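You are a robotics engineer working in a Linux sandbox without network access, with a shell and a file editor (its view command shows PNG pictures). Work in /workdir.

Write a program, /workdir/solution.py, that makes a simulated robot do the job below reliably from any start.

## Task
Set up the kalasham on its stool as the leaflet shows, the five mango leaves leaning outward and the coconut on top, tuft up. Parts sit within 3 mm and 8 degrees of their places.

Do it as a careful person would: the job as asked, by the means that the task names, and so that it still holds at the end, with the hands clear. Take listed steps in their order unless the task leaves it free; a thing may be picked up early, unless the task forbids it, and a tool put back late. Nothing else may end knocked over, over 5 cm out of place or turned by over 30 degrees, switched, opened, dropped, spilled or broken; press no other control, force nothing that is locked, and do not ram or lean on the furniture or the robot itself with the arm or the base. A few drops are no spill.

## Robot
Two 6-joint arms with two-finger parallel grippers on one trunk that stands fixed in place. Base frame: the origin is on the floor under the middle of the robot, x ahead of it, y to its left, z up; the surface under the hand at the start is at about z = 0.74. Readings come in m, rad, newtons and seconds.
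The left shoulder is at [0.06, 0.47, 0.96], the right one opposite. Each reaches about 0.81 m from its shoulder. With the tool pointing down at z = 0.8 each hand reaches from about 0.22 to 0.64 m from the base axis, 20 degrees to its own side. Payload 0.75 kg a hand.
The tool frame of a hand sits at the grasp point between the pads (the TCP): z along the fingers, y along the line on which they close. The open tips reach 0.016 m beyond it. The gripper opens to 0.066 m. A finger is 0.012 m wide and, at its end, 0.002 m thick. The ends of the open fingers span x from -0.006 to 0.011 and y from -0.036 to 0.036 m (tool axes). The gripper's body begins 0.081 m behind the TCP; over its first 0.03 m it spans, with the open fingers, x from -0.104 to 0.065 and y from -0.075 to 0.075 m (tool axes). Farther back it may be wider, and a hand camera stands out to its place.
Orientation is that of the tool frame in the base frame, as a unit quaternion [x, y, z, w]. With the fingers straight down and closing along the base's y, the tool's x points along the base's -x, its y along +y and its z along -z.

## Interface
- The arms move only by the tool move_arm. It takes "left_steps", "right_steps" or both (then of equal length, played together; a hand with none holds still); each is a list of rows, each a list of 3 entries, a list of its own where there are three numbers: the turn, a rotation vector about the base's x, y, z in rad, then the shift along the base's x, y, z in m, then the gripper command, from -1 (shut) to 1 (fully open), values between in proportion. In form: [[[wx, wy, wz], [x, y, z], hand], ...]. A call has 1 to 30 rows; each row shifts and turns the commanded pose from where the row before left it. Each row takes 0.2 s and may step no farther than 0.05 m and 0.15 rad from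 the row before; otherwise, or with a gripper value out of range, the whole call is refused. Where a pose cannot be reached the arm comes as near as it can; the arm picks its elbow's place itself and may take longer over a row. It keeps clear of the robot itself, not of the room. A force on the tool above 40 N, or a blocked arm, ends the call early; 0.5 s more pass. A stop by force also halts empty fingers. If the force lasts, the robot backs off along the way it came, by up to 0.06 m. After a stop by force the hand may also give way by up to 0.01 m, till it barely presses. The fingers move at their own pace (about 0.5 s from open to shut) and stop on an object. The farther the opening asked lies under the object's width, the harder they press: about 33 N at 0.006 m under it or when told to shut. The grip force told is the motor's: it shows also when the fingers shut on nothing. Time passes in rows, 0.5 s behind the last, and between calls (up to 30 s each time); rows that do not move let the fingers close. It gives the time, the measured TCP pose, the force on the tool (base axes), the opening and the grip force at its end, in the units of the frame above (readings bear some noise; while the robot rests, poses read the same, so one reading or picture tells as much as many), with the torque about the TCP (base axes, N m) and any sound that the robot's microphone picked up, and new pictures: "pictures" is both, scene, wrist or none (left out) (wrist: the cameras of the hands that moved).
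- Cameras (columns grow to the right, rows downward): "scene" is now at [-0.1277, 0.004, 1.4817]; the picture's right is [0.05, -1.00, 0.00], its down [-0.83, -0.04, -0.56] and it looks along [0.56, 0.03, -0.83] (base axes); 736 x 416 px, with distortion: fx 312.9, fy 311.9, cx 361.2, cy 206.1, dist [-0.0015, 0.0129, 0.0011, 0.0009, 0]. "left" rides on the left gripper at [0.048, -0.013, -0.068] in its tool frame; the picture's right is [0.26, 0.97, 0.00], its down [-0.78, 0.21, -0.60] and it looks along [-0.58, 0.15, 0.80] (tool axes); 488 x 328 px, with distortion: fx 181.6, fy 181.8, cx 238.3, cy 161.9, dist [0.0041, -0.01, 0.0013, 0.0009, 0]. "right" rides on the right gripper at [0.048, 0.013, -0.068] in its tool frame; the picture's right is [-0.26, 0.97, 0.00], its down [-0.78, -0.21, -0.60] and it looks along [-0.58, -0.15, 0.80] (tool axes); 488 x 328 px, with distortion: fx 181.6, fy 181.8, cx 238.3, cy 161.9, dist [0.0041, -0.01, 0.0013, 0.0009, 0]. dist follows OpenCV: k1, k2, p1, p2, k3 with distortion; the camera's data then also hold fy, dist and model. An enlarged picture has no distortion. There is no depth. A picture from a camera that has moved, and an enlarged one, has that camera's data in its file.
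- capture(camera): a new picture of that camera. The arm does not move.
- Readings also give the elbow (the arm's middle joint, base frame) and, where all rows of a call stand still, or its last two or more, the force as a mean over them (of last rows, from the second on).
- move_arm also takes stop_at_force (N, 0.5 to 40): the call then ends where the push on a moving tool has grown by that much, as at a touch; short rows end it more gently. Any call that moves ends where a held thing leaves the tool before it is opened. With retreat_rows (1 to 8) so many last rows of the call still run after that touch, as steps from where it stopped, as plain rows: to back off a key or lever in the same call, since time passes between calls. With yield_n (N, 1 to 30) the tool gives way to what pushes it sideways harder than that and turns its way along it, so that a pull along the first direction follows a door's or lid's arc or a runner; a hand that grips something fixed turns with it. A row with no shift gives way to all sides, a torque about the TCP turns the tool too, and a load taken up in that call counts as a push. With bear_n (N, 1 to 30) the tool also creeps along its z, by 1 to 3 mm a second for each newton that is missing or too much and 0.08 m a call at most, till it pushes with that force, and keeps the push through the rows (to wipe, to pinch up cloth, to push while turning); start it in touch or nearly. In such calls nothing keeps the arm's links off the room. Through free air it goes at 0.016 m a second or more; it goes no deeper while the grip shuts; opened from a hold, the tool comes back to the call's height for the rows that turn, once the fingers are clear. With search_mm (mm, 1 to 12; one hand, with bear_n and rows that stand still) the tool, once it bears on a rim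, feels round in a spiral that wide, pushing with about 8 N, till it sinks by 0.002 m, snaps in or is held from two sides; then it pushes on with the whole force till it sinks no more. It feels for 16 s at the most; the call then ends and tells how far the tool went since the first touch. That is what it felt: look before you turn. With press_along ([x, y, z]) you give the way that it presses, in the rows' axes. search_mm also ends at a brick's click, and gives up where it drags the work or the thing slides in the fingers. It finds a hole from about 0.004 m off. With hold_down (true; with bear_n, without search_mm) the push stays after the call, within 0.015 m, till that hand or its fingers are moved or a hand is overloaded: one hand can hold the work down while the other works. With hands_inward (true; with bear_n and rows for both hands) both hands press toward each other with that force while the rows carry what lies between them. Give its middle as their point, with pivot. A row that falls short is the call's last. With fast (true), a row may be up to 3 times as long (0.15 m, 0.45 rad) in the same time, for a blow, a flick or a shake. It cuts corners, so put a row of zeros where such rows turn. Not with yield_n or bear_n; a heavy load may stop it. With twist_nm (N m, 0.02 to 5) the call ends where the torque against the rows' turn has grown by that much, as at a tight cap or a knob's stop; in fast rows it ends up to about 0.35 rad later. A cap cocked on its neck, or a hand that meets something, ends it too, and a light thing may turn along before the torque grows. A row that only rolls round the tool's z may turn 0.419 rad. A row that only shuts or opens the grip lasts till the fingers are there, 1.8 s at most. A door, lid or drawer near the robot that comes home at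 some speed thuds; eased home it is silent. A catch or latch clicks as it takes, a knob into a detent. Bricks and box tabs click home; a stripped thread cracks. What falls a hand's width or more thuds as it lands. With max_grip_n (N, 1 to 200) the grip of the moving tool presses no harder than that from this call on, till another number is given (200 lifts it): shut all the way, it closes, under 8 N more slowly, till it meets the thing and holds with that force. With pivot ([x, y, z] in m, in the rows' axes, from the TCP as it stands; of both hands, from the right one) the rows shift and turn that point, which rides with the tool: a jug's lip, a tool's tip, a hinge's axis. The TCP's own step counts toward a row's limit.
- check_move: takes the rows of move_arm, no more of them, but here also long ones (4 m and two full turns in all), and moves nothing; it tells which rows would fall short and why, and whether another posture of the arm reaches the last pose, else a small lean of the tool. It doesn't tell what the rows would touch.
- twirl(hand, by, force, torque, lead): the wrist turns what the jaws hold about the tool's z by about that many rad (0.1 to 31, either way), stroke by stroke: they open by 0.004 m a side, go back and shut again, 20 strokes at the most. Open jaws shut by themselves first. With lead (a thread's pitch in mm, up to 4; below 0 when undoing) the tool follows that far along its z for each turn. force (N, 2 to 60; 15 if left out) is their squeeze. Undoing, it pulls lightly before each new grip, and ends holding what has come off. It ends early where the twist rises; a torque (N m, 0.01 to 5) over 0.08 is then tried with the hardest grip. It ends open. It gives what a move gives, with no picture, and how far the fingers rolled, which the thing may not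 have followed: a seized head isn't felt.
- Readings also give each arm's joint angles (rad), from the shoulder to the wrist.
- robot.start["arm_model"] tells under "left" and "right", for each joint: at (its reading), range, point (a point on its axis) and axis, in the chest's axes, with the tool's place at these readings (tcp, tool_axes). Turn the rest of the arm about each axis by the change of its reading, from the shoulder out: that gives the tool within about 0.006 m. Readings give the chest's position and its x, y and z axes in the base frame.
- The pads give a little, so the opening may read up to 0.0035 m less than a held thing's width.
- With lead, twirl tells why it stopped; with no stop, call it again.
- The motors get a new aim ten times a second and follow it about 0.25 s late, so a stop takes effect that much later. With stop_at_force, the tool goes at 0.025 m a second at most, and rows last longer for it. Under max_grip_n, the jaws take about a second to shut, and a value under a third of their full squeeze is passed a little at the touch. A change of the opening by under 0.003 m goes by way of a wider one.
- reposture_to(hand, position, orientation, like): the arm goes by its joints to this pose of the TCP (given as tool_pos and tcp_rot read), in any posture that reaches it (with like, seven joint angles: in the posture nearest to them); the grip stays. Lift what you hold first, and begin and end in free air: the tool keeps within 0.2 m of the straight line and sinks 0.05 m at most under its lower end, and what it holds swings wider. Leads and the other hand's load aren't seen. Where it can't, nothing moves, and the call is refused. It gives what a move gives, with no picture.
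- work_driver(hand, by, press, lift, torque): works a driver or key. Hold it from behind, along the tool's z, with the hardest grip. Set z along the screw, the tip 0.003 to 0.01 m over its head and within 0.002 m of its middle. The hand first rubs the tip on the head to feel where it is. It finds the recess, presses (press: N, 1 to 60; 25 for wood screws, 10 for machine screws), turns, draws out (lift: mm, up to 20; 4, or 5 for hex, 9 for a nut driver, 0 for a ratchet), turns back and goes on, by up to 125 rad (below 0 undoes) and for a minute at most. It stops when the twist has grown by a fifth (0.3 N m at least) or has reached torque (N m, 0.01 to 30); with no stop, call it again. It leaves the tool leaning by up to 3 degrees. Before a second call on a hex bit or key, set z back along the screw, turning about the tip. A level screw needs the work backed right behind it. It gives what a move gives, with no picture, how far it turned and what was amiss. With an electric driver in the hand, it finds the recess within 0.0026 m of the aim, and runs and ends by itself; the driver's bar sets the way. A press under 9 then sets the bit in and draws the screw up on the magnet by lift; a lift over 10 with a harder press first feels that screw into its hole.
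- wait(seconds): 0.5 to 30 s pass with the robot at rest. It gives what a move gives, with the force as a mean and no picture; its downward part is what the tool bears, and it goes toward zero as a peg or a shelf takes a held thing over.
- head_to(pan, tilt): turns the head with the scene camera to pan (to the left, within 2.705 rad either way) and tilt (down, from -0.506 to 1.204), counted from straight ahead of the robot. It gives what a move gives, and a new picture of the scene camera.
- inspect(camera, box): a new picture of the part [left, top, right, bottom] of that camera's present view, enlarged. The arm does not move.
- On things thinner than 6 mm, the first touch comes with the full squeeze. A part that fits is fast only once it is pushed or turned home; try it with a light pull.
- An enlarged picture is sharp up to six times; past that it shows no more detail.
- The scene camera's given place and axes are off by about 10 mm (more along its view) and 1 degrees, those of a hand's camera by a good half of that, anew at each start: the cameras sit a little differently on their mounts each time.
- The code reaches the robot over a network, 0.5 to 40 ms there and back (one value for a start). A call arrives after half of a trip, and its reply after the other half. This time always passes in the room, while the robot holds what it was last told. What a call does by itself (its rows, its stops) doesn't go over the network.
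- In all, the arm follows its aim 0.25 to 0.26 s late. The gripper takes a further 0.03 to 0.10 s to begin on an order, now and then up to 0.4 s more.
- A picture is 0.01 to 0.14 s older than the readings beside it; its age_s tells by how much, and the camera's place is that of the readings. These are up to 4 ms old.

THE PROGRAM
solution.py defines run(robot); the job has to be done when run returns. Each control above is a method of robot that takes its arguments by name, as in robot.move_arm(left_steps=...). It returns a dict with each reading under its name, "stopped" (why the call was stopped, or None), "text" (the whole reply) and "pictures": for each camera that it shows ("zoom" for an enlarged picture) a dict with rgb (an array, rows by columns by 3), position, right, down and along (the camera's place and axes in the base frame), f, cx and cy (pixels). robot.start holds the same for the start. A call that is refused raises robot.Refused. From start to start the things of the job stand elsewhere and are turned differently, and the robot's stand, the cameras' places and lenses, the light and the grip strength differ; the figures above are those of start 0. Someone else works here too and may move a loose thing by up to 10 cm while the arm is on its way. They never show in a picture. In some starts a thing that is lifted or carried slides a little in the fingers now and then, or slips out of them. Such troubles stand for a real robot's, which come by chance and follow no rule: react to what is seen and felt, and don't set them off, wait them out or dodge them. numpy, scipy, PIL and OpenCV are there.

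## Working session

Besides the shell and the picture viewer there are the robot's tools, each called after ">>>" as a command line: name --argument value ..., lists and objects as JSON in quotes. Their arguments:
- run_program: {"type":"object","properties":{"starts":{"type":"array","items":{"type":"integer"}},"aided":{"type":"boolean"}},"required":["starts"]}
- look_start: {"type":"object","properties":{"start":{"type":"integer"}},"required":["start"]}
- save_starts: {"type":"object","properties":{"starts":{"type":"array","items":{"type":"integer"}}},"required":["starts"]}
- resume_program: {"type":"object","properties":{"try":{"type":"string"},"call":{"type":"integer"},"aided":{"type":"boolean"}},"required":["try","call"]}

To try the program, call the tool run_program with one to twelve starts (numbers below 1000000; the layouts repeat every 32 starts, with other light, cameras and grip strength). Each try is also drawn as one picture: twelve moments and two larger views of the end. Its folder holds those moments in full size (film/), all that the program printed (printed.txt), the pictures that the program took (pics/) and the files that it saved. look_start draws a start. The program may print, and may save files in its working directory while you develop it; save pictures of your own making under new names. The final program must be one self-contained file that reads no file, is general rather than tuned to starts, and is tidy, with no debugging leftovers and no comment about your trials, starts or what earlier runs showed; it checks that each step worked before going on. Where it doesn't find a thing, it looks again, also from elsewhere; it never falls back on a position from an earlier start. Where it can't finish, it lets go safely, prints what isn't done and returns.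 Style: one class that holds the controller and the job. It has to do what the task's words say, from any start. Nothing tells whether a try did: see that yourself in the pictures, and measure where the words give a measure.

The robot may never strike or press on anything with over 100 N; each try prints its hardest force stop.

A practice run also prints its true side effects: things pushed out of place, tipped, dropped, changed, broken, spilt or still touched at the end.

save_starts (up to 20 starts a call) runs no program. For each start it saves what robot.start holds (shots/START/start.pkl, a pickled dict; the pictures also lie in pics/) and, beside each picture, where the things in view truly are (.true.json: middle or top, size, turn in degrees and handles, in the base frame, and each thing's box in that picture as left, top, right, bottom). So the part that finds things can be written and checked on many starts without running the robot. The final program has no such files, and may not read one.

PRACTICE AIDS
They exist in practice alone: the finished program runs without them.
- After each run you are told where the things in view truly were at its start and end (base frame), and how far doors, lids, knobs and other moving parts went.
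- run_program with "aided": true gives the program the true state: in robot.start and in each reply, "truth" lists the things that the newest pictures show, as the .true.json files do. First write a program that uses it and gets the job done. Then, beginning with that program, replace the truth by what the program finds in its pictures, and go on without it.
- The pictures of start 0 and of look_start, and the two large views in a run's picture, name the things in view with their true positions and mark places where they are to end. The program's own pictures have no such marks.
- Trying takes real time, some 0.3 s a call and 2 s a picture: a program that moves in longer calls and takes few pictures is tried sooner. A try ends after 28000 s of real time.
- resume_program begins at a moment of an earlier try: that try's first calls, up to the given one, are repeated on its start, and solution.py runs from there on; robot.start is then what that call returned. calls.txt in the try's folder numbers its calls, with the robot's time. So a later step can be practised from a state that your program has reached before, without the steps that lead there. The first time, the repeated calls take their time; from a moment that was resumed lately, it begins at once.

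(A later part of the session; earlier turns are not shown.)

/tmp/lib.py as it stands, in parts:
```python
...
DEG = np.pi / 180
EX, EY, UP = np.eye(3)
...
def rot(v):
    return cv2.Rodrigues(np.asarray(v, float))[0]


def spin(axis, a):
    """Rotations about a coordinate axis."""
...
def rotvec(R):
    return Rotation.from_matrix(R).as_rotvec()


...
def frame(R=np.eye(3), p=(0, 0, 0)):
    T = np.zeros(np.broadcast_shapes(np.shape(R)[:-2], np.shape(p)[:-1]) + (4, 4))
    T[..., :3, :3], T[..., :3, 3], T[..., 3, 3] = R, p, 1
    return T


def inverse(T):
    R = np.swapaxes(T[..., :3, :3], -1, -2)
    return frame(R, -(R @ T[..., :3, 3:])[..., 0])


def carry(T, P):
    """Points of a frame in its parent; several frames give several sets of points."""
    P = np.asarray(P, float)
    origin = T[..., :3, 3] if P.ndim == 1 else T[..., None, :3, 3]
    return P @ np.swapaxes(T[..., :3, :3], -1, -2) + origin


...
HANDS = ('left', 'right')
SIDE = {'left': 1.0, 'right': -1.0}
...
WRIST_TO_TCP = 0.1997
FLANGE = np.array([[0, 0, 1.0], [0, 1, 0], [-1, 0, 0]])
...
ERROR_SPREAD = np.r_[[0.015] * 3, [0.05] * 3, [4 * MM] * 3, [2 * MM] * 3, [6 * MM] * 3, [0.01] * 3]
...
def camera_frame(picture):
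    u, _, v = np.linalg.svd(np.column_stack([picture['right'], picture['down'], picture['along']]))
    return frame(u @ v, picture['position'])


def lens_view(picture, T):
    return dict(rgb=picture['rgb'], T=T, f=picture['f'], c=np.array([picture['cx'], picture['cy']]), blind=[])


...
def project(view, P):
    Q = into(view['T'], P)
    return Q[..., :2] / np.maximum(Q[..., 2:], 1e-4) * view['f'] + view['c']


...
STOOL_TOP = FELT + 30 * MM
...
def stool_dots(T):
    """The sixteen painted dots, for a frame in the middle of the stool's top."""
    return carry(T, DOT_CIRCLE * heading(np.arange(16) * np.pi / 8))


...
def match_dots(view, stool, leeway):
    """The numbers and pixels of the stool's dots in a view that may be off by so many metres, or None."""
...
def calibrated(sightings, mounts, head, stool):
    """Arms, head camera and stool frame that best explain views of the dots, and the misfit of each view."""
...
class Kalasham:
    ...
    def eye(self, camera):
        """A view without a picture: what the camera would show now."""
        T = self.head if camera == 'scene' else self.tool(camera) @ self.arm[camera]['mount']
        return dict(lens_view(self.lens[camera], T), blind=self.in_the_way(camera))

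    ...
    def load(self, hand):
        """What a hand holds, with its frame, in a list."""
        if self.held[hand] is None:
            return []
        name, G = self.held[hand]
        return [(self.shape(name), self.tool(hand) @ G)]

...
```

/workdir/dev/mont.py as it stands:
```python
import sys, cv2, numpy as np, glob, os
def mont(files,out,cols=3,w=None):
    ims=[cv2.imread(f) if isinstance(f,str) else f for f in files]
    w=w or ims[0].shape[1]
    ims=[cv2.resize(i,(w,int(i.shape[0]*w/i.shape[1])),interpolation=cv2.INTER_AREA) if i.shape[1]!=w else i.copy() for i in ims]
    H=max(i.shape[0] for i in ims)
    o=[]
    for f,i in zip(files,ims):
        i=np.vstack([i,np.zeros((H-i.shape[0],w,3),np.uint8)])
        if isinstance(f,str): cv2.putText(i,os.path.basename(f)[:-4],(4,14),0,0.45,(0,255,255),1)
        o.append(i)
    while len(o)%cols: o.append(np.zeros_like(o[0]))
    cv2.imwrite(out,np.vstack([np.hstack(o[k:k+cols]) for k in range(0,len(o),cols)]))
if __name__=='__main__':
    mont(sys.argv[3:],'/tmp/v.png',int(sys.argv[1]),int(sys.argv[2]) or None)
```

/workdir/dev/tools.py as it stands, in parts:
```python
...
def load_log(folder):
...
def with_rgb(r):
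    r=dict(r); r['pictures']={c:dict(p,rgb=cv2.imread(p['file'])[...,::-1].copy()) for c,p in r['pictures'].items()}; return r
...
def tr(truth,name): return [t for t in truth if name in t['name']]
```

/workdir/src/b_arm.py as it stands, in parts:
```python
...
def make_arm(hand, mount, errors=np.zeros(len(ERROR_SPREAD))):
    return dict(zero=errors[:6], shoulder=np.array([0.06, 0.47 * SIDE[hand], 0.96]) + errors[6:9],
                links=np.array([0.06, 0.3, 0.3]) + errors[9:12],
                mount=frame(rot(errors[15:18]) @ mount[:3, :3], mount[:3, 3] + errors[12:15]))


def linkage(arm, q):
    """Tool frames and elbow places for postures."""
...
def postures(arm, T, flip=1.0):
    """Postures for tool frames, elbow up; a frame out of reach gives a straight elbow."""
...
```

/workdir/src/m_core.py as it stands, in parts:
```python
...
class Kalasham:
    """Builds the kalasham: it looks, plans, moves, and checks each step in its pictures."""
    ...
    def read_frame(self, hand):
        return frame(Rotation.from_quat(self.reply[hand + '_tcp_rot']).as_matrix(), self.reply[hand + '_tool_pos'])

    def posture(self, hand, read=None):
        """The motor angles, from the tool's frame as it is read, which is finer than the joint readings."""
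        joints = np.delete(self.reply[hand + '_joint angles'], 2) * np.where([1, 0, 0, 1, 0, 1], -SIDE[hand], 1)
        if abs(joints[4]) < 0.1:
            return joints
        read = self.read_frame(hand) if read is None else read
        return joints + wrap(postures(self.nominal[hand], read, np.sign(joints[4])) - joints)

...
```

>>> run_program --starts '[32,33]' --aided true

```text
start 32: the program ran to its end; ended at 197 s after 94 calls; force stops 0; side effects: none; picture: runs/010_start32/film.png
truly, at the start (base frame, m): kalasham stool middle [0.497, -0.019, 0.764], turned -34.0 degrees; brass pot ring middle [0.333, 0.012, 0.759], turned 84.0 degrees; kalasham pot middle [0.525, 0.152, 0.798], turned 9.0 degrees; marigold ring middle [0.447, 0.361, 0.757], turned 4.0 degrees; brass leaf collar middle [0.376, -0.211, 0.765], turned -7.0 degrees; enamel mango leaf middle [0.553, -0.17, 0.797], turned 0.0 degrees; enamel mango leaf middle [0.428, -0.329, 0.751], turned 30.0 degrees; enamel mango leaf middle [0.583, -0.234, 0.751], turned -39.0 degrees; enamel mango leaf middle [0.611, -0.469, 0.741], turned -56.0 degrees; enamel mango leaf middle [0.577, -0.376, 0.746], turned -20.0 degrees; turmeric coconut middle [0.687, 0.288, 0.808], turned -59.0 degrees; red felt board middle [0.5, -0.01, 0.753], turned -90.0 degrees
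truly, at the end (base frame, m): kalasham stool middle [0.497, -0.019, 0.764], turned -34.0 degrees; brass pot ring middle [0.333, 0.012, 0.759], turned 84.0 degrees; kalasham pot middle [0.525, 0.152, 0.798], turned 9.0 degrees; marigold ring middle [0.447, 0.361, 0.757], turned 4.0 degrees; brass leaf collar middle [0.376, -0.211, 0.765], turned -7.0 degrees; enamel mango leaf middle [0.553, -0.17, 0.797], turned 0.0 degrees; enamel mango leaf middle [0.428, -0.329, 0.751], turned 30.0 degrees; enamel mango leaf middle [0.583, -0.234, 0.751], turned -39.0 degrees; enamel mango leaf middle [0.577, -0.376, 0.746], turned -20.0 degrees; turmeric coconut middle [0.687, 0.288, 0.808], turned -59.0 degrees; red felt board middle [0.5, -0.01, 0.753], turned -90.0 degrees; kalasham leaflet middle [0.811, -0.059, 0.873], turned -97.0 degrees
5 0.12 0.17 0.19 0.18]
sight right 16 [0.09 0.36 1.23 1.42 0.96 1.6  4.74 0.82 0.85 0.13 0.23 0.15 0.53 0.56]
sight right 16 [0.09 0.36 1.23 1.42 0.96 1.6  4.74 0.81 0.85 0.46 0.55 0.54 0.28 0.79 0.32]
sight right 16 [0.09 0.36 1.23 1.42 0.96 1.6  4.74 0.82 0.85 0.48 0.75 0.72 0.17 0.83 0.54 0.62]
cal True 32.079524238 128.4
stool err [ 3.57  -3.083 15.   ]
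left [-35.144   4.846 -10.096  78.572 -50.256 -26.382] [0.056 0.468 0.956] [0.061 0.3   0.3  ] [ 8.865 -1.28  -8.435] [ 0.896  0.195 -0.065]
right [-14.635   4.28   -3.697   4.814  40.352 -37.315] [ 0.064 -0.469  0.961] [0.061 0.3   0.3  ] [-3.746  2.285 11.439] [ 0.359 -0.263 -0.107]
0 [ 0.99   0.171  1.831 -1.204  0.288  2.9  ] 0.050000000000000266
True 0.0661
left True
90 [ 0.99   0.171  1.831 -1.204  0.288  1.402] 0.06825859957283795
True 0.0
0 [ 0.99   0.171  1.831 -1.204  0.288  2.9  ] 0.050000000000000266
True 0.0
90 [ 0.99   0.171  1.831 -1.204  0.288  1.402] 0.06825859957283795
True 0.0299
180 [ 0.99   0.171  1.831 -1.204  0.288 -0.169] 0.06825859957283795
True 0.0299
-90 [ 0.99   0.171  1.831 -1.204  0.288 -1.74 ] 0.06825859957283795
True 0.0299
!! call 88 None ['left hand out of reach, approached as far as the arm can: row 4 (row 4: joint 6 at its end (1 is at the shoulder); short by 0.005 m and 0.07 rad)']
0.1 False [ 6.682 -0.937 14.722] clear 0.019999999999999997
0.06 True [-3.099  3.217 -8.073] clear 0.019999999999999997
0.045 True [-3.626  2.718 -8.416] clear 0.011921712029914657
0.03 True [-3.68   3.389 -9.084] clear 0.0016684165795323109
0.02 True [ 1.49   8.642 -9.564] clear 0.0017058063459977945
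clock: 196.7
left_tool_pos: [0.4402, 0.0543, 0.9672]
left_tcp_rot: [0.806, 0.371, 0.182, 0.423]
left_contact_force: [-3.6, 9.1, 0.8]
left_mean force: [-3.99, 9.47, 1.43]
left_torque: [-0.09, -0.08, -0.1]
left_grip_width: 0.0203
left_finger_force: 0.1
left_joint angles: [0.869, 0.283, 0.0, 1.806, -0.843, 0.15, -0.628]
left_elbow: [0.1536, 0.3624, 1.2319]
right_tool_pos: [0.4109, 0.0013, 0.9779]
right_tcp_rot: [0.326, 0.808, 0.462, 0.164]
right_contact_force: [-1.4, -4.2, 0.9]
right_mean force: [-1.03, -4.13, 0.23]
right_torque: [0.02, 0.03, -0.02]
right_grip_width: 0.0196
right_finger_force: 0.0
right_joint angles: [0.965, 0.332, 0.0, 1.737, -1.087, 0.113, 2.758]
right_elbow: [0.1456, -0.3432, 1.2224]
left joints allow a turn about the tool's z of: [2.443, -3.84]
chest position: [-0.0, -0.0, 0.9599]
chest axes: [[1.0, 0.0, 0.0], [0.0, 1.0, 0.0], [0.0, 0.0, 1.0]]
head pan, tilt: [0.126, 0.965]

start 33: the program ran to its end; ended at 198 s after 93 calls; force stops 0; side effects: none; picture: runs/010_start33/film.png
truly, at the start (base frame, m): kalasham stool middle [0.537, -0.031, 0.764], turned 76.0 degrees; brass pot ring middle [0.421, 0.168, 0.76], turned -80.0 degrees; kalasham pot middle [0.595, 0.169, 0.798], turned 38.0 degrees; marigold ring middle [0.387, 0.363, 0.757], turned 117.0 degrees; brass leaf collar middle [0.35, -0.231, 0.765], turned 27.0 degrees; enamel mango leaf middle [0.367, -0.018, 0.747], turned 102.0 degrees; enamel mango leaf middle [0.569, -0.198, 0.751], turned -34.0 degrees; enamel mango leaf middle [0.425, -0.328, 0.751], turned -116.0 degrees; enamel mango leaf middle [0.574, -0.361, 0.748], turned -108.0 degrees; enamel mango leaf middle [0.627, -0.358, 0.746], turned -31.0 degrees; turmeric coconut middle [0.57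, 0.509, 0.774], turned 8.0 degrees; red felt board middle [0.5, -0.01, 0.753], turned -90.0 degrees
truly, at the end (base frame, m): kalasham stool middle [0.537, -0.031, 0.764], turned 76.0 degrees; brass pot ring middle [0.421, 0.168, 0.76], turned -80.0 degrees; kalasham pot middle [0.595, 0.169, 0.798], turned 38.0 degrees; marigold ring middle [0.387, 0.363, 0.757], turned 117.0 degrees; brass leaf collar middle [0.35, -0.231, 0.765], turned 27.0 degrees; enamel mango leaf middle [0.367, -0.018, 0.747], turned 102.0 degrees; enamel mango leaf middle [0.569, -0.198, 0.751], turned -34.0 degrees; enamel mango leaf middle [0.425, -0.328, 0.751], turned -116.0 degrees; turmeric coconut middle [0.57, 0.509, 0.774], turned 8.0 degrees; red felt board middle [0.5, -0.01, 0.753], turned -90.0 degrees; kalasham leaflet middle [0.779, 0.05, 0.873], turned -89.0 degrees
.26 0.26 0.25]
sight right 16 [0.09 0.33 0.15 0.83 0.76 0.65 0.81 0.18 0.25 0.72 0.12 0.27 0.35 0.22 0.44]
sight right 16 [0.09 0.33 0.15 0.83 0.76 0.65 0.81 0.18 0.25 0.85 0.1  0.35 0.38 0.21 0.51 0.3 ]
sight right 16 [0.09 0.33 0.15 0.83 0.76 0.65 0.81 0.18 0.25 0.96 0.28 0.32 0.34 0.48 0.59 0.25 0.53]
cal True 35.453048712999994 129.1
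stool err [ 6.418 -1.757 15.   ]
left [ 10.604   1.49    0.348 -38.706 -45.265  84.195] [0.059 0.471 0.961] [0.06 0.3  0.3 ] [ 2.67  -2.185 -2.725] [ 0.287 -0.266  0.18 ]
right [-19.652  -3.861  -0.076  39.269  -0.435  -6.086] [ 0.061 -0.471  0.96 ] [0.06  0.301 0.301] [-9.487  3.013  0.939] [-0.085  0.297 -0.053]
0 [ 0.992  0.189  1.811 -1.221  0.328  2.9  ] 0.050000000000000266
True 0.0659
left True
90 [ 0.992  0.189  1.811 -1.221  0.328  1.35 ] 0.1084829822026647
True 0.0001
0 [ 0.992  0.189  1.811 -1.221  0.328  2.9  ] 0.050000000000000266
True 0.0001
90 [ 0.992  0.189  1.811 -1.221  0.328  1.35 ] 0.1084829822026647
True 0.03
180 [ 0.992  0.189  1.811 -1.221  0.328 -0.22 ] 0.1084829822026647
True 0.03
-90 [ 0.992  0.189  1.811 -1.221  0.328 -1.791] 0.1084829822026647
True 0.03
0.1 True [ 6.374 -0.414  9.817] clear 0.019999999999999997
!! call 88 None ['left hand out of reach, approached as far as the arm can: row 1 (row 1: joint 6 at its end (1 is at the shoulder); short by 0.007 m and 0.07 rad)']
0.06 False [ 5.993 39.937  7.843] clear 0.019999999999999997
0.045 True [-2.479  3.303 -7.801] clear 0.010796806036784528
0.03 True [-2.282  4.346 -7.303] clear 0.0003124724236756966
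0.02 True [ 2.402  9.239 -8.585] clear 0.00029750657427668253
clock: 197.9
left_tool_pos: [0.4237, 0.0314, 0.9692]
left_tcp_rot: [0.807, 0.352, 0.177, 0.439]
left_contact_force: [-4.6, 9.8, 0.9]
left_mean force: [-4.29, 9.45, 1.16]
left_torque: [-0.09, 0.04, -0.06]
left_grip_width: 0.0198
left_finger_force: 0.0
left_joint angles: [0.922, 0.297, 0.0, 1.798, -1.08, 0.14, -0.389]
left_elbow: [0.1489, 0.3557, 1.2295]
right_tool_pos: [0.4162, 0.0023, 0.9746]
right_tcp_rot: [0.304, 0.819, 0.446, 0.195]
right_contact_force: [0.6, -4.1, 2.0]
right_mean force: [0.26, -3.9, 0.73]
right_torque: [0.06, -0.03, 0.07]
right_grip_width: 0.0199
right_finger_force: 0.1
right_joint angles: [0.974, 0.351, 0.0, 1.712, -1.133, 0.162, 2.731]
right_elbow: [0.1485, -0.336, 1.2223]
left joints allow a turn about the tool's z of: [2.618, -3.491]
chest position: [0.0, 0.0, 0.96]
chest axes: [[1.0, 0.0, 0.0], [0.0, 1.0, 0.0], [0.0, 0.0, 1.0]]
head pan, tilt: [-0.162, 0.815]
```

```bash
cd /workdir; cat >> dev/tools.py <<'E'
class Replay:
    "A robot that only holds the start of a log."
    def __init__(s,L): s.start=with_rgb(L[0][2])
def views_of(folder,k=None):
    "all zoom views of a log, with the arm readings beside them: [(call, view, reply)]"
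    L=load_log(folder); k=k or Kalasham(Replay(L)); out=[]; last=L[0][2]
    for n,(name,kw,r) in enumerate(L):
        if name=='inspect':
            p=with_rgb(r)['pictures']['zoom']; cam=kw['camera']; k.reply=last
            v=dict(lens_view(p,k.head),camera=cam,age=p.get('age_s'))
            if cam!='scene':
                v['q']=k.posture(cam,camera_frame(p)@inverse(k.mount[cam])); v['T']=linkage(k.arm[cam],v['q'])[0]@k.arm[cam]['mount']; v['q0']=k.posture(cam)
            out.append((n,v,last))
        elif 'left_tool_pos' in r: last=r
    return k,L,out
E
cat > dev/c1.py <<'E'
from tools import *
res={}
for f in sys.argv[1:]:
    k,L,V=views_of(f); st=tr(L[0][2]['truth'],'stool')[0]; S=frame(spin(2,st['yaw']*DEG),np.r_[st['centre'][:2],STOOL_TOP])
    i0=[i for i,(n,v,r) in enumerate(V) if v['camera']!='scene'][0]; sg=[]; head=k.head
    for n,v,r in V[i0-1:i0+16]:
        v['T']=k.head if v['camera']=='scene' else linkage(k.arm[v['camera']],v['q'])[0]@k.arm[v['camera']]['mount']
        m=match_dots(v,S,0.06)
        if m is None: print('none',n); continue
        v['n']=n; v['r']=r; sg.append((v,*m)); k.arm,k.head,S,mis=calibrated(sg,k.mount,head,S)
    res[f]=(sg,k.mount,head,S,st)
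    for v,num,uv in sg[1:]:
        h=v['camera']; T=linkage(k.arm[h],v['q'])[0]@k.arm[h]['mount']; P=stool_dots(S)[num]
        def e(x): return (project(dict(v,T=T@frame(rot(x[3:]),x[:3])),P)-uv).ravel()
        x=least_squares(e,np.zeros(6)).x
        print(v['n'],h[0],len(num),'f%4d'%v['f'],v['q'].round(2),'creep',((v['q']-v['q0'])*1000).round(1),'off px',e(0*x).reshape(-1,2).mean(0).round(1),'pnp %.2f'%e(x).std(),(x[:3]*1000).round(1),(x[3:]*1000).round(0))
pickle.dump(res,open('dev/c1.pkl','wb'))
E
python3 dev/c1.py runs/010_start32 runs/010_start33
```

```text
none 36
17 l 16 f 361 [-0.62  0.29  1.91 -1.16  0.38 -1.84] creep [ 3.8 -0.9  2.  -4.9  3.4  6.2] off px [-0.3  0.1] pnp 0.05 [ 1.3 -0.4 -1. ] [-3. -5. -2.]
19 l 16 f 536 [-1.02  0.33  1.79  0.61  0.45 -1.27] creep [-1.2 -1.   1.1  3.3  0.4 -4.5] off px [-0.2 -1.2] pnp 0.06 [-0.4  0.9  0. ] [ 5.  1. -1.]
22 l 16 f 479 [-1.24  0.42  1.73  1.22  0.81  1.62] creep [ 1.4 -5.5  7.9  3.5 -2.9 -3.6] off px [-1.3  0.6] pnp 0.05 [-0.5 -1.8 -0.2] [-7. -0. -2.]
24 l 16 f 427 [-0.91  0.76  0.93  0.12  1.14 -0.27] creep [-2.  -2.4  4.7  3.2 -2.  -4.9] off px [-0.8  0.5] pnp 0.08 [0.5 0.6 0.4] [ 2. -3. -2.]
26 l 16 f 525 [-0.54  0.7   1.04 -0.56  1.24  0.96] creep [-1.3 -4.9  6.3  1.5 -2.1 -1. ] off px [-1.3 -1. ] pnp 0.07 [-0.2  0.2 -0.2] [ 2. -2. -0.]
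28 l 16 f 452 [-0.4   0.98  0.71 -0.93  1.47 -1.15] creep [  0.    7.9 -16.5   2.3   8.   -7.7] off px [4.3 1.9] pnp 0.06 [ 1.1 -0.3 -0.3] [-5.  4.  4.]
30 l 16 f 344 [-0.66  0.72  1.09 -0.38  1.03 -2.52] creep [ 2.4 -1.2  3.3 -1.7 -0.2  3.2] off px [ 0.7 -0.2] pnp 0.07 [ 1.8  0.  -0.8] [-1. -6. -1.]
33 l 16 f 469 [-1.05  1.    0.51  0.45  1.44  2.33] creep [  1.4 -15.2  29.1  -1.1 -12.9  -5. ] off px [ 0.6 -0.5] pnp 0.08 [ 0.6 -1.1 -0.3] [-4. -1.  0.]
38 r 16 f 349 [ 0.94  0.34  1.82 -0.96  0.42 -1.51] creep [-1.1  0.3 -1.7  1.7 -0.8 -5.1] off px [0.5 0. ] pnp 0.07 [-0.2  0.4  0.1] [ 2.  2. -1.]
40 r 16 f 420 [ 1.19  0.44  1.68 -1.1   0.84 -1.84] creep [ 0.1  1.9 -4.   0.   1.8 -2.4] off px [ 0.7 -0.1] pnp 0.07 [0.8 0.9 0.7] [ 4. -2.  0.]
43 r 16 f 320 [ 0.88  0.63  1.17 -0.17  1.01  0.53] creep [-0.3 -1.   2.4 -0.  -1.9 -2.3] off px [0.5 0.5] pnp 0.08 [ 0.2 -0.7 -0.2] [-5.  0.  0.]
45 r 16 f 352 [0.55 0.82 0.88 0.49 1.26 2.1 ] creep [-0.2  3.2 -7.   0.7  3.3 -1.9] off px [-0.  -0.1] pnp 0.09 [-0.3  0.2 -0.2] [1. 1. 1.]
47 r 16 f 451 [0.28 1.   0.68 0.93 1.46 2.23] creep [ 0.   4.1 -9.7 -0.8  1.9  2.4] off px [-0.1  0.8] pnp 0.07 [-0.7  0.2 -0.2] [-1.  2.  1.]
49 r 16 f 622 [ 1.21  1.    0.57 -0.57  1.49  1.92] creep [  0.9   5.8 -10.5  -1.3   4.8  -1.1] off px [-0.3 -0.4] pnp 0.10 [-0.2 -0.4  0.1] [-1.  0.  0.]
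51 r 16 f 474 [ 1.19  0.93  0.7  -0.71  1.6  -0.7 ] creep [-0.5 -1.2  2.  -0.6 -2.   0.3] off px [-0.6  0.2] pnp 0.08 [-0.3  0.2 -0.2] [ 0.  0. -0.]
17 l 16 f 363 [-0.59  0.41  1.71 -1.01  0.44 -1.98] creep [ 3.9 -1.1 -1.3  0.1  6.6  0.5] off px [-0.1 -0.3] pnp 0.05 [-0.1  0.   0.4] [ 1.  0. -0.]
19 l 16 f 426 [-0.94  0.34  1.78  0.47  0.32 -1.34] creep [-0.6 -2.3  1.8  1.2  1.5 -2.4] off px [-0. -0.] pnp 0.05 [-0.1  0.3  0.2] [ 1. -0.  1.]
22 l 16 f 443 [-1.16  0.51  1.58  1.17  0.76  1.74] creep [ 2.1 -5.3  4.8 -2.1 -4.3  1.6] off px [-0.7 -0.4] pnp 0.06 [-0.4  0.8  1. ] [ 5. -0.  0.]
24 l 16 f 501 [-1.05  0.97  0.68  0.66  1.21  1.97] creep [ 1.3 -9.3 15.7 -0.5 -7.3 -3.5] off px [0.8 0.1] pnp 0.09 [0.3 1.  0.7] [ 5. -0.  1.]
26 l 16 f 428 [-0.88  0.96  0.62  0.07  1.3  -0.36] creep [-0.6 -6.5 11.6  1.2 -5.5 -0.3] off px [0.1 0.6] pnp 0.07 [-0.1 -0.3  0. ] [-3.  1.  0.]
28 l 16 f 790 [-1.22  0.9   0.78  0.68  1.3  -1.53] creep [-0.5  0.   0.4  0.8  0.5 -0.2] off px [0.1 0.8] pnp 0.09 [ 0.3 -0.4 -0.3] [-2. -1. -0.]
30 l 16 f 352 [-0.65  0.94  0.65 -0.35  1.24 -2.58] creep [ 2.7  3.6 -9.  -3.5  7.3  0.8] off px [ 0.  -0.1] pnp 0.06 [ 0.9  0.5 -0.1] [ 2. -4. -2.]
32 l 16 f 508 [-0.52  0.94  0.57 -0.53  1.44  0.85] creep [  2.1 -15.5  30.1  -2.2 -14.5   9.3] off px [-0.2 -0.1] pnp 0.07 [-0.7 -0.  -0.1] [-0.  2.  1.]
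35 r 16 f 476 [ 0.63  0.25  1.74  0.3   0.61 -0.4 ] creep [-2.  -1.   3.2  2.5 -1.3 -4. ] off px [0.9 0.1] pnp 0.06 [-0.1 -0.7 -0.1] [-3.  2.  1.]
37 r 16 f 386 [0.63 0.3  1.79 0.71 0.32 1.84] creep [-0.3 -0.1 -1.5 -3.2  1.7  2.4] off px [0.1 0.2] pnp 0.05 [0.6 0.5 0.4] [ 2. -2.  0.]
39 r 16 f 382 [ 0.8   0.63  1.17 -0.13  1.    0.46] creep [-0.7 -0.7  1.5  1.3 -0.7 -0.5] off px [0.  0.3] pnp 0.07 [-0.3 -0.7 -0.2] [-4.  1.  1.]
41 r 16 f 397 [ 0.87  0.91  0.64 -0.27  1.44 -0.87] creep [-1.2 -1.3  2.9 -0.1 -1.8  0.9] off px [-0.1  0.3] pnp 0.08 [-1.1 -0.6 -0.4] [-4.  4.  3.]
43 r 16 f 428 [ 1.1   0.97  0.56 -0.6   1.46  2.51] creep [ 0.4  4.7 -8.5 -1.6  4.  -1.4] off px [-0.2  0.4] pnp 0.06 [ 0.4 -0.5 -0.4] [-3. -1. -2.]
45 r 16 f 377 [0.49 0.93 0.72 0.48 1.35 2.09] creep [  0.2   4.8 -11.7  -1.9   6.4   5.3] off px [0.2 0.5] pnp 0.07 [0.2 0.8 0.4] [ 3. -0. -1.]
47 r 16 f 484 [0.3  1.06 0.52 0.84 1.53 1.87] creep [-0.1  3.3 -7.4  0.1  2.   3. ] off px [-0.1 -0.2] pnp 0.06 [0.3 0.6 0.3] [ 3. -1. -0.]
50 r 16 f 533 [ 1.1   0.44  1.71 -1.12  0.77 -1.87] creep [-0.6  0.4 -1.5  0.9  0.4 -1.4] off px [-0.2 -0.5] pnp 0.08 [ 0.1 -0.1  0.1] [ 1. -1. -1.]
```

```bash
cd /workdir; cat > dev/c2.py <<'E'
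from tools import *
res=pickle.load(open('dev/c1.pkl','rb'))
for f,(sg,mount,head,S,st) in res.items():
    k=Kalasham(Replay(load_log(f)))
    for mode in ('cam','tool','joint'):
        s2=[]
        for v,num,uv in sg:
            v=dict(v); h=v['camera']
            if h!='scene': v['q']={'cam':v['q'],'tool':v['q0'],'joint':np.delete(v['r'][h+'_joint angles'],2)*np.where([1,0,0,1,0,1],-SIDE[h],1)}[mode]
            s2.append((v,num,uv))
        a,hd,S2,mis=calibrated(s2,mount,head,S); print(mode,mis.round(2))
    for v,num,uv in sg[1:9]:
        h=v['camera']; k.reply=v['r']; j=np.delete(v['r'][h+'_joint angles'],2)*np.where([1,0,0,1,0,1],-SIDE[h],1)
        Tt=k.read_frame(h); Tc=linkage(k.nominal[h],v['q'])[0]; Tj=linkage(k.nominal[h],j)[0]
        d=lambda A,B:np.r_[(inverse(A)@B)[:3,3],rotvec((inverse(A)@B)[:3,:3])].round(4)*1000
        print(d(Tt,Tc),d(Tj,Tc),v['age'])
print(v['r']['left_tool_pos'],v['r']['left_tcp_rot'],v['r']['left_joint angles'])
L=load_log(f); print({a:b for a,b in L[17][2]['pictures']['zoom'].items()})
E
python3 dev/c2.py
```

```text
cam [0.09 0.36 1.23 1.42 0.96 1.6  4.74 0.82 0.85 0.48 0.75 0.72 0.17 0.83 0.54 0.62]
tool [0.09 0.65 1.33 1.41 0.61 1.24 4.27 0.47 1.07 0.55 0.85 0.59 0.42 0.47 0.66 0.2 ]
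joint [0.09 0.63 0.95 1.2  1.85 2.85 3.27 0.57 1.93 1.05 0.78 1.19 0.35 1.07 0.92 0.74]
[-0.6 -1.  -0.7 -1.1  0.3 -1.3] [-1.  -0.7 -0.9 -1.4 -1.5 -2.4] 0.037
[ 0.2 -0.2 -0.4 -0.2 -0.9 -0.6] [-0.1 -0.3 -0.9 -0.4 -1.9 -0.4] 0.03
[-0.3 -1.5 -0.6 -1.   0.8 -0.4] [-0.5 -1.5 -1.  -2.2 -0.1 -1.1] 0.035
[ 0.6 -0.5 -0.2 -2.1 -0.6 -1.4] [ 0.4 -0.3 -1.  -1.2 -2.1 -1.4] 0.019
[ 0.1 -1.1 -0.4 -1.   1.2 -0.1] [ 0.7 -1.4  0.  -0.3  1.3 -2.1] 0.018
[-0.2 -0.6 -0.2 -3.2 -0.3 -0.6] [ 0.1 -0.4 -0.2 -1.5 -0.6 -1.5] 0.014
[-1.  -0.8 -0.3 -0.9 -0.4 -0.5] [-1.3 -0.9 -0.1 -1.2 -1.2 -3.2] 0.018
[-0.6 -1.4 -0.  -0.9 -1.3 -0.3] [-1.2 -1.1 -0.2 -0.9 -1.7 -1.3] 0.043
cam [0.09 0.33 0.15 0.83 0.76 0.65 0.81 0.18 0.25 0.96 0.28 0.32 0.34 0.48 0.59 0.25 0.53]
tool [0.09 0.39 0.44 0.48 0.56 0.38 1.1  0.63 0.37 0.34 0.1  0.57 0.21 0.99 0.5  0.39 0.57]
joint [0.09 0.91 0.4  0.78 1.24 0.51 0.51 0.16 0.67 0.44 0.28 1.5  0.9  0.41 0.52 0.48 0.24]
[ 0.4 -0.9 -1.1 -2.7  0.  -1.2] [ 0.2 -1.  -1.3 -2.5 -1.4 -0.9] 0.022
[ 0.1  0.1 -0.7 -0.9 -0.1 -0.9] [ 0.1  0.1 -1.2 -0.7 -1.2 -1.7] 0.025
[ 0.4 -1.1 -0.7 -3.  -0.8 -1.4] [-0.2 -0.8 -0.9 -4.  -1.6 -1.1] 0.019
[ 0.3 -1.1 -0.5 -2.  -0.8 -1. ] [ 0.2 -1.  -1.2 -3.8 -1.9 -0.1] 0.048
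[ 0.6  0.1 -0.5 -0.7 -0.8  0.8] [ 0.7  0.2 -0.5 -1.8 -0.4  0.2] 0.042
[ 0.2  0.1 -0.1 -0.6 -0.6  0.6] [ 0.   0.2 -0.8 -0.5 -1.  -1.1] 0.029
[ 0.1 -0.8 -0.9 -3.4  0.5 -0.9] [-0.5 -0.6 -0.5 -2.5 -2.4 -0.8] 0.028
[ 1.3 -0.2 -0.8 -1.6 -2.6 -0.1] [ 0.6 -0.6 -1.3 -1.4 -2.4  0.3] 0.032
[0.5429, 0.0753, 0.9409] [0.602, 0.749, -0.242, 0.136] [0.524, 0.951, 0.0, 0.541, 0.527, 1.45, -0.841]
{'position': array([0.492, 0.123, 1.   ]), 'right': array([-0.694, -0.656,  0.297]), 'down': array([-0.713,  0.685, -0.152]), 'along': array([-0.104, -0.317, -0.943]), 'f': 363.0, 'cx': 258.8, 'cy': 320.9, 'age_s': 0.022, 'file': 'runs/010_start33/pics/020_zoom.png'}
```

```bash
cd /workdir; cat > dev/c3.py <<'E'
from tools import *
res=pickle.load(open('dev/c1.pkl','rb'))
def torques(arm,q):
    "gravity torque per joint from a rough mass model"
    def U(q):
        T,e=linkage(arm,q); w=carry(T,-WRIST_TO_TCP*UP)
        return 9.81*(0.8*(e[2]*0.65)+0.75*(0.55*e[2]+0.45*w[2])+0.12*carry(T,[0,0,-0.15])[2]+0.6*carry(T,[-0.022,0,-0.09])[2])
    return np.array([-(U(q+1e-4*d)-U(q))/1e-4 for d in np.eye(6)])
for f,(sg,mount,head,S,st) in res.items():
    s2=[(dict(v,q=v.get('q0')),n,u) for v,n,u in sg]; L=load_log(f); k=Kalasham(Replay(L))
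    a,hd,S2,mis=calibrated(s2,mount,head,S)
    for v,num,uv in s2[1:]:
        h=v['camera']; P=stool_dots(S2)[num]
        def e(x): return np.r_[(project(dict(v,T=linkage(a[h],v['q']+x)[0]@a[h]['mount']),P)-uv).ravel()/0.07,x/0.005]
        x=least_squares(e,np.zeros(6)).x
        rows=L[v['n']-1][1][h+'_steps']
        print(v['n'],h[0],v['q'].round(2),'dq',(x*1000).round(1),'tq',torques(a[h],v['q']).round(2)[1:],len(rows))
E
python3 dev/c3.py
```

```text
17 l [-0.63  0.29  1.91 -1.16  0.38 -1.85] dq [ -2.9  -2.3   1.4  11.   -5.4 -12.9] tq [5.77 2.93 0.14 0.1  0.01] 24
19 l [-1.02  0.33  1.79  0.6   0.45 -1.26] dq [  1.5   0.6  -2.7 -14.    0.9  13.1] tq [ 6.22  3.18 -0.21  0.32 -0.03] 24
22 l [-1.24  0.42  1.73  1.22  0.81  1.62] dq [  3.1  -0.5  -5.  -12.1  -0.4  12.5] tq [ 6.43  2.91 -0.36 -0.15 -0.03] 2
24 l [-0.91  0.76  0.93  0.12  1.14 -0.26] dq [ 1.6  0.7 -2.2 -3.8  0.9  2.9] tq [ 8.39  3.47 -0.15  0.36  0.01] 28
26 l [-0.53  0.7   1.04 -0.56  1.24  0.96] dq [-0.6  0.7 -3.8  2.1  5.  -1.5] tq [ 8.03  3.33  0.38  0.19 -0.02] 12
28 l [-0.4   0.98  0.72 -0.93  1.46 -1.15] dq [-1.1 -1.7 -0.2  6.5  5.1 -2.8] tq [ 8.72  3.19  0.44  0.02 -0.04] 22
30 l [-0.66  0.72  1.09 -0.38  1.03 -2.52] dq [-3.5 -2.5  0.9  8.3 -0.6 -5.7] tq [7.96 3.18 0.12 0.13 0.01] 14
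33 l [-1.05  1.02  0.49  0.45  1.46  2.33] dq [ 1.5  3.6 -8.6 -3.7  2.9  4.5] tq [ 8.81  3.19 -0.28  0.08 -0.02] 17
38 r [ 0.94  0.34  1.83 -0.96  0.42 -1.51] dq [ 1.6  0.4 -0.6 -0.8  2.8 -1.4] tq [ 6.02  2.95  0.15  0.13 -0.03] 24
40 r [ 1.19  0.44  1.68 -1.1   0.84 -1.84] dq [ 0.5 -1.   5.2 -7.3 -1.6  8.2] tq [ 6.39  2.81  0.38 -0.13  0.05] 9
43 r [ 0.88  0.63  1.16 -0.17  1.01  0.53] dq [ 1.1 -1.4  3.7 -2.5 -4.5  1.6] tq [ 7.77  3.35  0.15  0.31 -0.  ] 1
45 r [0.55 0.82 0.89 0.49 1.25 2.1 ] dq [-0.3 -0.9  1.4  1.1 -0.5 -1.3] tq [ 8.21  3.12 -0.23  0.02 -0.02] 22
47 r [0.28 0.99 0.69 0.93 1.46 2.23] dq [ 0.5 -3.5  3.5 -2.6 -1.5  1.4] tq [ 8.57  3.01 -0.5  -0.09 -0.07] 9
49 r [ 1.21  1.    0.58 -0.57  1.49  1.92] dq [ 0.6  1.9 -1.9 -1.5  1.4  1.4] tq [ 8.66  3.1   0.48 -0.01  0.03] 20
51 r [ 1.19  0.94  0.7  -0.71  1.6  -0.7 ] dq [ 0.2  1.  -1.8 -0.4  0.9 -0.4] tq [ 8.53  3.11  0.4  -0.01 -0.05] 25
17 l [-0.6   0.41  1.71 -1.01  0.43 -1.98] dq [ 1.2  1.6 -1.5 -4.1  2.3  3.7] tq [6.44 3.03 0.17 0.11 0.01] 24
19 l [-0.94  0.35  1.78  0.47  0.32 -1.33] dq [ 0.8  1.  -1.6 -7.7  0.9  8.9] tq [ 6.24  3.16 -0.15  0.45 -0.06] 22
22 l [-1.16  0.51  1.57  1.17  0.77  1.74] dq [  0.4  -1.1   6.4  10.7  -4.1 -11.4] tq [ 6.85  2.97 -0.34 -0.05 -0.03] 4
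24 l [-1.05  0.98  0.66  0.66  1.21  1.97] dq [-1.9 -0.9  5.4  5.6 -3.4 -6.3] tq [ 8.74  3.26 -0.29  0.13 -0.01] 10
26 l [-0.88  0.96  0.61  0.06  1.31 -0.36] dq [-0.9 -2.6  6.3  2.1 -5.6 -1.1] tq [ 8.87  3.42 -0.05  0.33 -0.01] 26
28 l [-1.22  0.9   0.78  0.68  1.3  -1.53] dq [-1.  -2.   5.9  4.  -3.8 -2.9] tq [ 8.56  3.25 -0.5   0.11 -0.01] 12
30 l [-0.65  0.94  0.66 -0.35  1.23 -2.58] dq [-1.  -2.8  3.9  1.2 -2.4 -1.2] tq [8.63 3.24 0.19 0.14 0.01] 20
32 l [-0.52  0.95  0.54 -0.53  1.45  0.84] dq [-0.2 -7.1 12.3  0.4 -6.3  1.7] tq [ 8.74  3.31  0.45  0.22 -0.02] 30
35 r [ 0.63  0.25  1.73  0.3   0.61 -0.39] dq [-1.3 -1.1  4.3  6.7 -4.5 -7.7] tq [ 5.9   3.35 -0.14  0.44  0.01] 14
37 r [0.63 0.3  1.79 0.71 0.32 1.84] dq [-1.2  0.6 -1.3  2.   2.5 -2.8] tq [ 5.99  3.14 -0.07  0.29  0.04] 25
39 r [ 0.8   0.63  1.16 -0.14  1.    0.46] dq [ 0.2 -2.5  6.  -0.5 -6.7  0.3] tq [7.78 3.4  0.1  0.35 0.01] 22
41 r [ 0.87  0.91  0.64 -0.27  1.44 -0.87] dq [-3.7 -0.2 -0.7  6.9 -0.1 -4.2] tq [ 8.65  3.31  0.06  0.19 -0.03] 15
43 r [ 1.1   0.96  0.57 -0.59  1.46  2.52] dq [  1.    6.7 -13.2  -1.6   9.   -3.2] tq [8.6  3.12 0.44 0.01 0.07] 29
45 r [0.49 0.93 0.73 0.48 1.34 2.09] dq [-0.9 -1.2  2.6  1.2 -1.  -1.3] tq [ 8.53  3.15 -0.25  0.03 -0.02] 13
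47 r [0.3  1.06 0.53 0.84 1.53 1.87] dq [-0.8 -0.9  4.4  2.8 -1.7 -3.2] tq [ 8.78  3.11 -0.47 -0.01 -0.03] 7
50 r [ 1.11  0.44  1.71 -1.12  0.77 -1.87] dq [-0.1  0.6 -1.1  0.4  0.1 -1.3] tq [ 6.35  2.83  0.34 -0.09  0.04] 17
```

```bash
cd /workdir; cat > dev/c4.py <<'E'
from tools import *
res=pickle.load(open('dev/c1.pkl','rb'))
def torques(arm,q):
    def U(q):
        T,e=linkage(arm,q); w=carry(T,-WRIST_TO_TCP*UP)
        return 9.81*(0.8*(e[2]*0.65)+0.75*(0.55*e[2]+0.45*w[2])+0.12*carry(T,[0,0,-0.15])[2]+0.6*carry(T,[-0.022,0,-0.09])[2])
    return np.array([-(U(q+1e-4*d)-U(q))/1e-4 for d in np.eye(6)])
data=[]
for f,(sg,mount,head,S,st) in res.items():
    s2=[(dict(v,q=v.get('q0')),n,u) for v,n,u in sg]; L=load_log(f); k=Kalasham(Replay(L))
    a,hd,S2,mis=calibrated(s2,mount,head,S)
    for h in HANDS:
        rows=[]
        for v,num,uv in s2[1:]:
            if v['camera']!=h: continue
            j=v['n']-1; prev=[r for n,kw,r in L[:j] if 'left_tool_pos' in r]
            # last direction per joint, from the commanded rows
            T=k.read_frame(h); k.reply=L[0][2]; T=k.read_frame(h); qs=[]
            for n,kw,r in L[1:j+1]:
                for w,d,g in kw.get(h+'_steps',[]): T=frame(rot(w)@T[:3,:3],T[:3,3]+d); qs.append(T)
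            qs=postures(k.nominal[h],np.array(qs[-12:])); v['dir']=np.clip((qs[-1]-qs[0])/0.03,-1,1); v['lag']=qs[-1]-v['q']; v['tq']=torques(a[h],v['q'])
            rows.append((v,num,uv))
        data.append((f[-2:]+h[0],h,mount[h],S2,rows))
pickle.dump(data,open('dev/c4.pkl','wb'))
E
python3 dev/c4.py; cat > dev/c5.py <<'E'
from tools import *
data=pickle.load(open('dev/c4.pkl','rb'))
def trial(name,extra,n,sd):
    out=[]
    for tag,h,mount,S,rows in data:
        sp=np.r_[ERROR_SPREAD,0.02,0.02,0.03,np.broadcast_to(sd,n)]
        def r(u):
            x=u*sp; arm=make_arm(h,mount,x[:18]); S2=frame(spin(2,x[20])@S[:3,:3],S[:3,3]+np.r_[x[18:20],0]); o=[]
            for v,num,uv in rows:
                e=extra(v,x[21:]); P=stool_dots(S2)[num]; P=S2[:3,3]+(P-S2[:3,3])*(1+e.get('scale',0))+e.get('dz',0)*UP
                if 'tilt' in e: P=S2[:3,3]+(P-S2[:3,3])@rot(e['tilt'])
                T=linkage(arm,v['q']+e.get('dq',0))[0]@arm['mount']
                o.append((project(dict(v,T=T,f=v['f']*(1+e.get('f',0))),P)-uv).ravel()/0.2)
            return np.concatenate(o+[u])
        s=least_squares(r,np.zeros(len(sp))); out.append('%s %6.0f'%(tag,2*s.cost)+(' '+str((s.x*sp*1000)[21:].round(1)) if n else ''))
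    print(name.ljust(8),' | '.join(out))
trial('base',lambda v,x:{},0,1)
trial('sag',lambda v,x:dict(dq=x*v['tq']),6,[0.001,0.002,0.004,0.03,0.03,0.2])
trial('play g',lambda v,x:dict(dq=x*np.tanh(v['tq']/0.02)),6,0.01)
trial('play dir',lambda v,x:dict(dq=x*v['dir']),6,0.01)
trial('gain',lambda v,x:dict(dq=x*v['q']),6,0.01)
trial('lag',lambda v,x:dict(dq=x*v['lag']),6,0.5)
trial('scale',lambda v,x:dict(scale=x[0],f=x[1]),2,0.02)
trial('tilt',lambda v,x:dict(tilt=np.r_[x,0]),2,0.02)
E
python3 dev/c5.py
```

```text
base     32l   6899 | 32r    475 | 33l    495 | 33r    412
sag      32l   4341 [  0.   -2.2  10.4   6.5 -15.9  89.9] | 32r    165 [-0.  -0.2 -2.1 -2.  -5.1 29.3] | 33l    307 [-0.  -1.8  1.6 -5.4 -4.9  4.4] | 33r    343 [-0.  -0.3  0.8 -1.5  0.3  8.8]
play g   32l   3936 [-0.   0.9 -3.  -0.9 -4.   2.6] | 32r    307 [ 0.   0.4 -0.5 -0.2 -0.7  1.9] | 33l    372 [ 0.   1.2 -0.5 -0.3 -0.9 -0.4] | 33r    270 [ 0.  -1.8  0.3  0.5  0.6 -0.7]
play dir 32l   2194 [-2.   0.1 -1.6 -4.3 -0.8  1.4] | 32r    311 [-1.1  0.4  0.9  0.3  1.3 -0. ] | 33l    252 [ 0.  -0.1 -0.2  0.7  0.1 -0.1] | 33r    224 [ 0.8  0.3  0.1  0.3 -0.4  0.5]
gain     32l   1805 [13.7 46.3 18.5 -3.  11.6  0.5] | 32r    198 [ 3.5 13.3  6.1  0.7  2.5  0.3] | 33l    285 [15.3 12.4  9.7 -0.2  5.2 -0.1] | 33r    249 [-3.5 -6.6 -4.4  1.2 -0.9  0.2]
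lag      32l   3352 [-122.7  -15.   -24.5  172.5  114.1  111.3] | 32r    274 [ 36.1  25.8  24.1  95.4 -13.1  64.1] | 33l    167 [-69.8 -29.4  -0.6  28.2  27.    9.4] | 33r    160 [ 48.9 -12.4  -3.1  -6.2 -28.9  -4.5]
scale    32l   6645 [ 10.1 -20.5] | 32r    462 [-3.1  5.1] | 33l    492 [8.  0.5] | 33r    404 [ 2.9 -3.7]
tilt     32l   6553 [17.8  5.6] | 32r    442 [-5.5  1.1] | 33l    293 [-11.6  -8.7] | 33r    394 [ 2.7 -3.8]
```

```bash
cd /workdir; cat > dev/c6.py <<'E'
from tools import *
data=pickle.load(open('dev/c4.pkl','rb'))
def chain(arm,q,w,t):
    q=q+arm['zero']; a,u,f=arm['links']; E=lambda i:frame(rot(w[i]),t[i])
    return frame(p=arm['shoulder'])@E(0)@frame(spin(2,q[0]))@E(1)@frame(spin(1,q[1]))@frame(p=(a,0,u))@E(2)@frame(spin(1,q[2]-np.pi/2))@E(3)@frame(spin(0,q[3]),(f,0,0))@E(4)@frame(spin(1,q[4]))@E(5)@frame(spin(0,q[5]),(WRIST_TO_TCP,0,0))@frame(FLANGE)
for tag,h,mount,S,rows in data[:2]:
  for name,sw,st,sq in (('twist',0.02,0,0),('shift',0,0.003,0),('perview',0,0,0.003)):
    sp=np.r_[ERROR_SPREAD,0.02,0.02,0.03,[sw]*18,[st]*18,[sq]*6*len(rows)]
    def r(u):
        x=u*sp; arm=make_arm(h,mount,x[:18]); S2=frame(spin(2,x[20])@S[:3,:3],S[:3,3]+np.r_[x[18:20],0]); o=[]
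        for i,(v,num,uv) in enumerate(rows):
            T=chain(arm,v['q']+x[57+6*i:63+6*i],x[21:39].reshape(6,3),x[39:57].reshape(6,3))@arm['mount']
            o.append((project(dict(v,T=T),stool_dots(S2)[num])-uv).ravel()/0.2)
        return np.concatenate(o+[u])
    s=least_squares(r,np.zeros(len(sp))); x=s.x*sp*1000; print(tag,name,round(2*s.cost),x[:18].round(0)); print({'twist':x[21:39],'shift':x[39:57],'perview':x[57:].reshape(-1,6)}[name].round(1))
for v,n,u in data[0][4]: print(v['n'],v['dir'].round(1),(v['lag']*1000).round(0),v['tq'].round(2))
E
python3 dev/c6.py
```

```text
32l twist 1565 [ -5.  14.  -4.  60. -38. -32.  -0.  -0.  -5.   0.  -5.  -3.  10.  -1. -15.  20.  -1.  -1.]
[-19.1 -17.2  -9.3   2.6  25.2  -9.1   6.6  -6.6  -0.6   9.6  -6.6  -8.7   9.6  -6.2  -2.4  -5.1  -6.2  -1. ]
32l shift 386 [-14.   8. -12.  81. -50. -31.  -1.  -1.   0.   1.   0.   1.   9.  -2.  -7.  17.   3.  -1.]
[ -0.3  -0.4   0.2 -10.2   1.2   0.2   2.9   1.2   0.8   1.5   1.2  -3.8   1.5  -0.6   3.3  -1.7  -0.6  -2. ]
32l perview 58 [-13.   6.  -7.  78. -52. -27.  -1.  -0.  -0.   1.   0.   0.   9.  -2.  -6.  15.   2.  -1.]
[[-0.3 -0.3  0.4  0.2 -1.6 -0.1]
 [-0.5  1.8 -0.8 -2.7 -1.4 -1. ]
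 [ 1.4 -0.  -0.6 -2.2 -0.2 -1.9]
 [-0.4  0.3  0.  -2.  -1.1 -1.1]
 [-0.7 -1.2  1.3  1.9  1.3  1.3]
 [ 0.4 -0.2  0.1  4.6  4.5  3.2]
 [-0.6 -0.5 -0.1  2.2 -1.   0.3]
 [ 0.1  0.3 -0.6 -1.6 -0.8 -0.8]]
32r twist 96 [ -3.   2.  -2.   3.  31. -33.   0.  -0.  -1.   0.   1.  -1.  -3.   2.  11.   7.  -6.  -2.]
[-0.7 -0.3 -5.3 -4.1  2.9 -5.3 -1.4 -2.7  2.6  0.4 -2.7 -0.8  0.4  5.   2.  -5.2  5.   3.8]
32r shift 117 [ -5.   2.  -3.   1.  42. -36.   0.  -0.  -1.   0.   1.   0.  -3.   2.   8.   6.  -4.  -2.]
[ 0.2 -0.1 -0.5 -2.4 -0.  -0.5  0.9 -0.   1.3  0.1 -0.  -0.2  0.1  0.6  0.8  2.1  0.6 -0.8]
32r perview 47 [ -6.  -1.  -1.   3.  41. -38.   0.  -0.  -2.  -0.  -1.   0.  -3.   2.  10.   6.  -5.  -2.]
[[ 0.4  0.1 -0.9 -0.6  0.8 -1. ]
 [-0.5 -0.7  0.9 -1.1 -0.2  0.7]
 [ 0.4  0.5 -0.4 -0.6 -1.6 -0.1]
 [-0.1 -0.3 -0.4  1.4  0.7 -1.3]
 [-0.1 -1.4  0.3 -0.4  0.5  1.2]
 [-0.   1.3  0.2  0.3  0.5  0.9]
 [-0.3  0.4  0.1  0.8 -0.5 -0.6]]
17 [-1.  1.  1. -1. -1. -1.] [   9.   14.   19. -156.   14.  169.] [-0.    5.77  2.93  0.14  0.1   0.01]
19 [-1.   0.4 -1.   1.   0.8  1. ] [ -6.  11. -17.   8.   6.  -8.] [-0.    6.22  3.18 -0.21  0.32 -0.03]
22 [-1.   0.7 -0.2  1.   1.   1. ] [ -1.  -5.  27.  70. -38. -73.] [-0.    6.43  2.91 -0.36 -0.15 -0.03]
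24 [ 1.  1. -1. -1.  1. -1.] [ -3.   5. -15.  28.   0. -29.] [-0.    8.39  3.47 -0.15  0.36  0.01]
26 [ 1. -1.  1. -1.  1.  1.] [ -4. -42.  32.  15. -34.   4.] [-0.    8.03  3.33  0.38  0.19 -0.02]
28 [ 1.  1. -1. -1.  1. -1.] [  9.  29. -58. -14.  30.   0.] [-0.    8.72  3.19  0.44  0.02 -0.04]
30 [-1. -1.  1.  1. -1. -1.] [  8. -33.  30. -43. -32.  39.] [-0.    7.96  3.18  0.12  0.13  0.01]
33 [-1.  1. -1.  1.  1.  1.] [  -3.  -85.  161.    8. -116.  -37.] [-0.    8.81  3.19 -0.28  0.08 -0.02]
```

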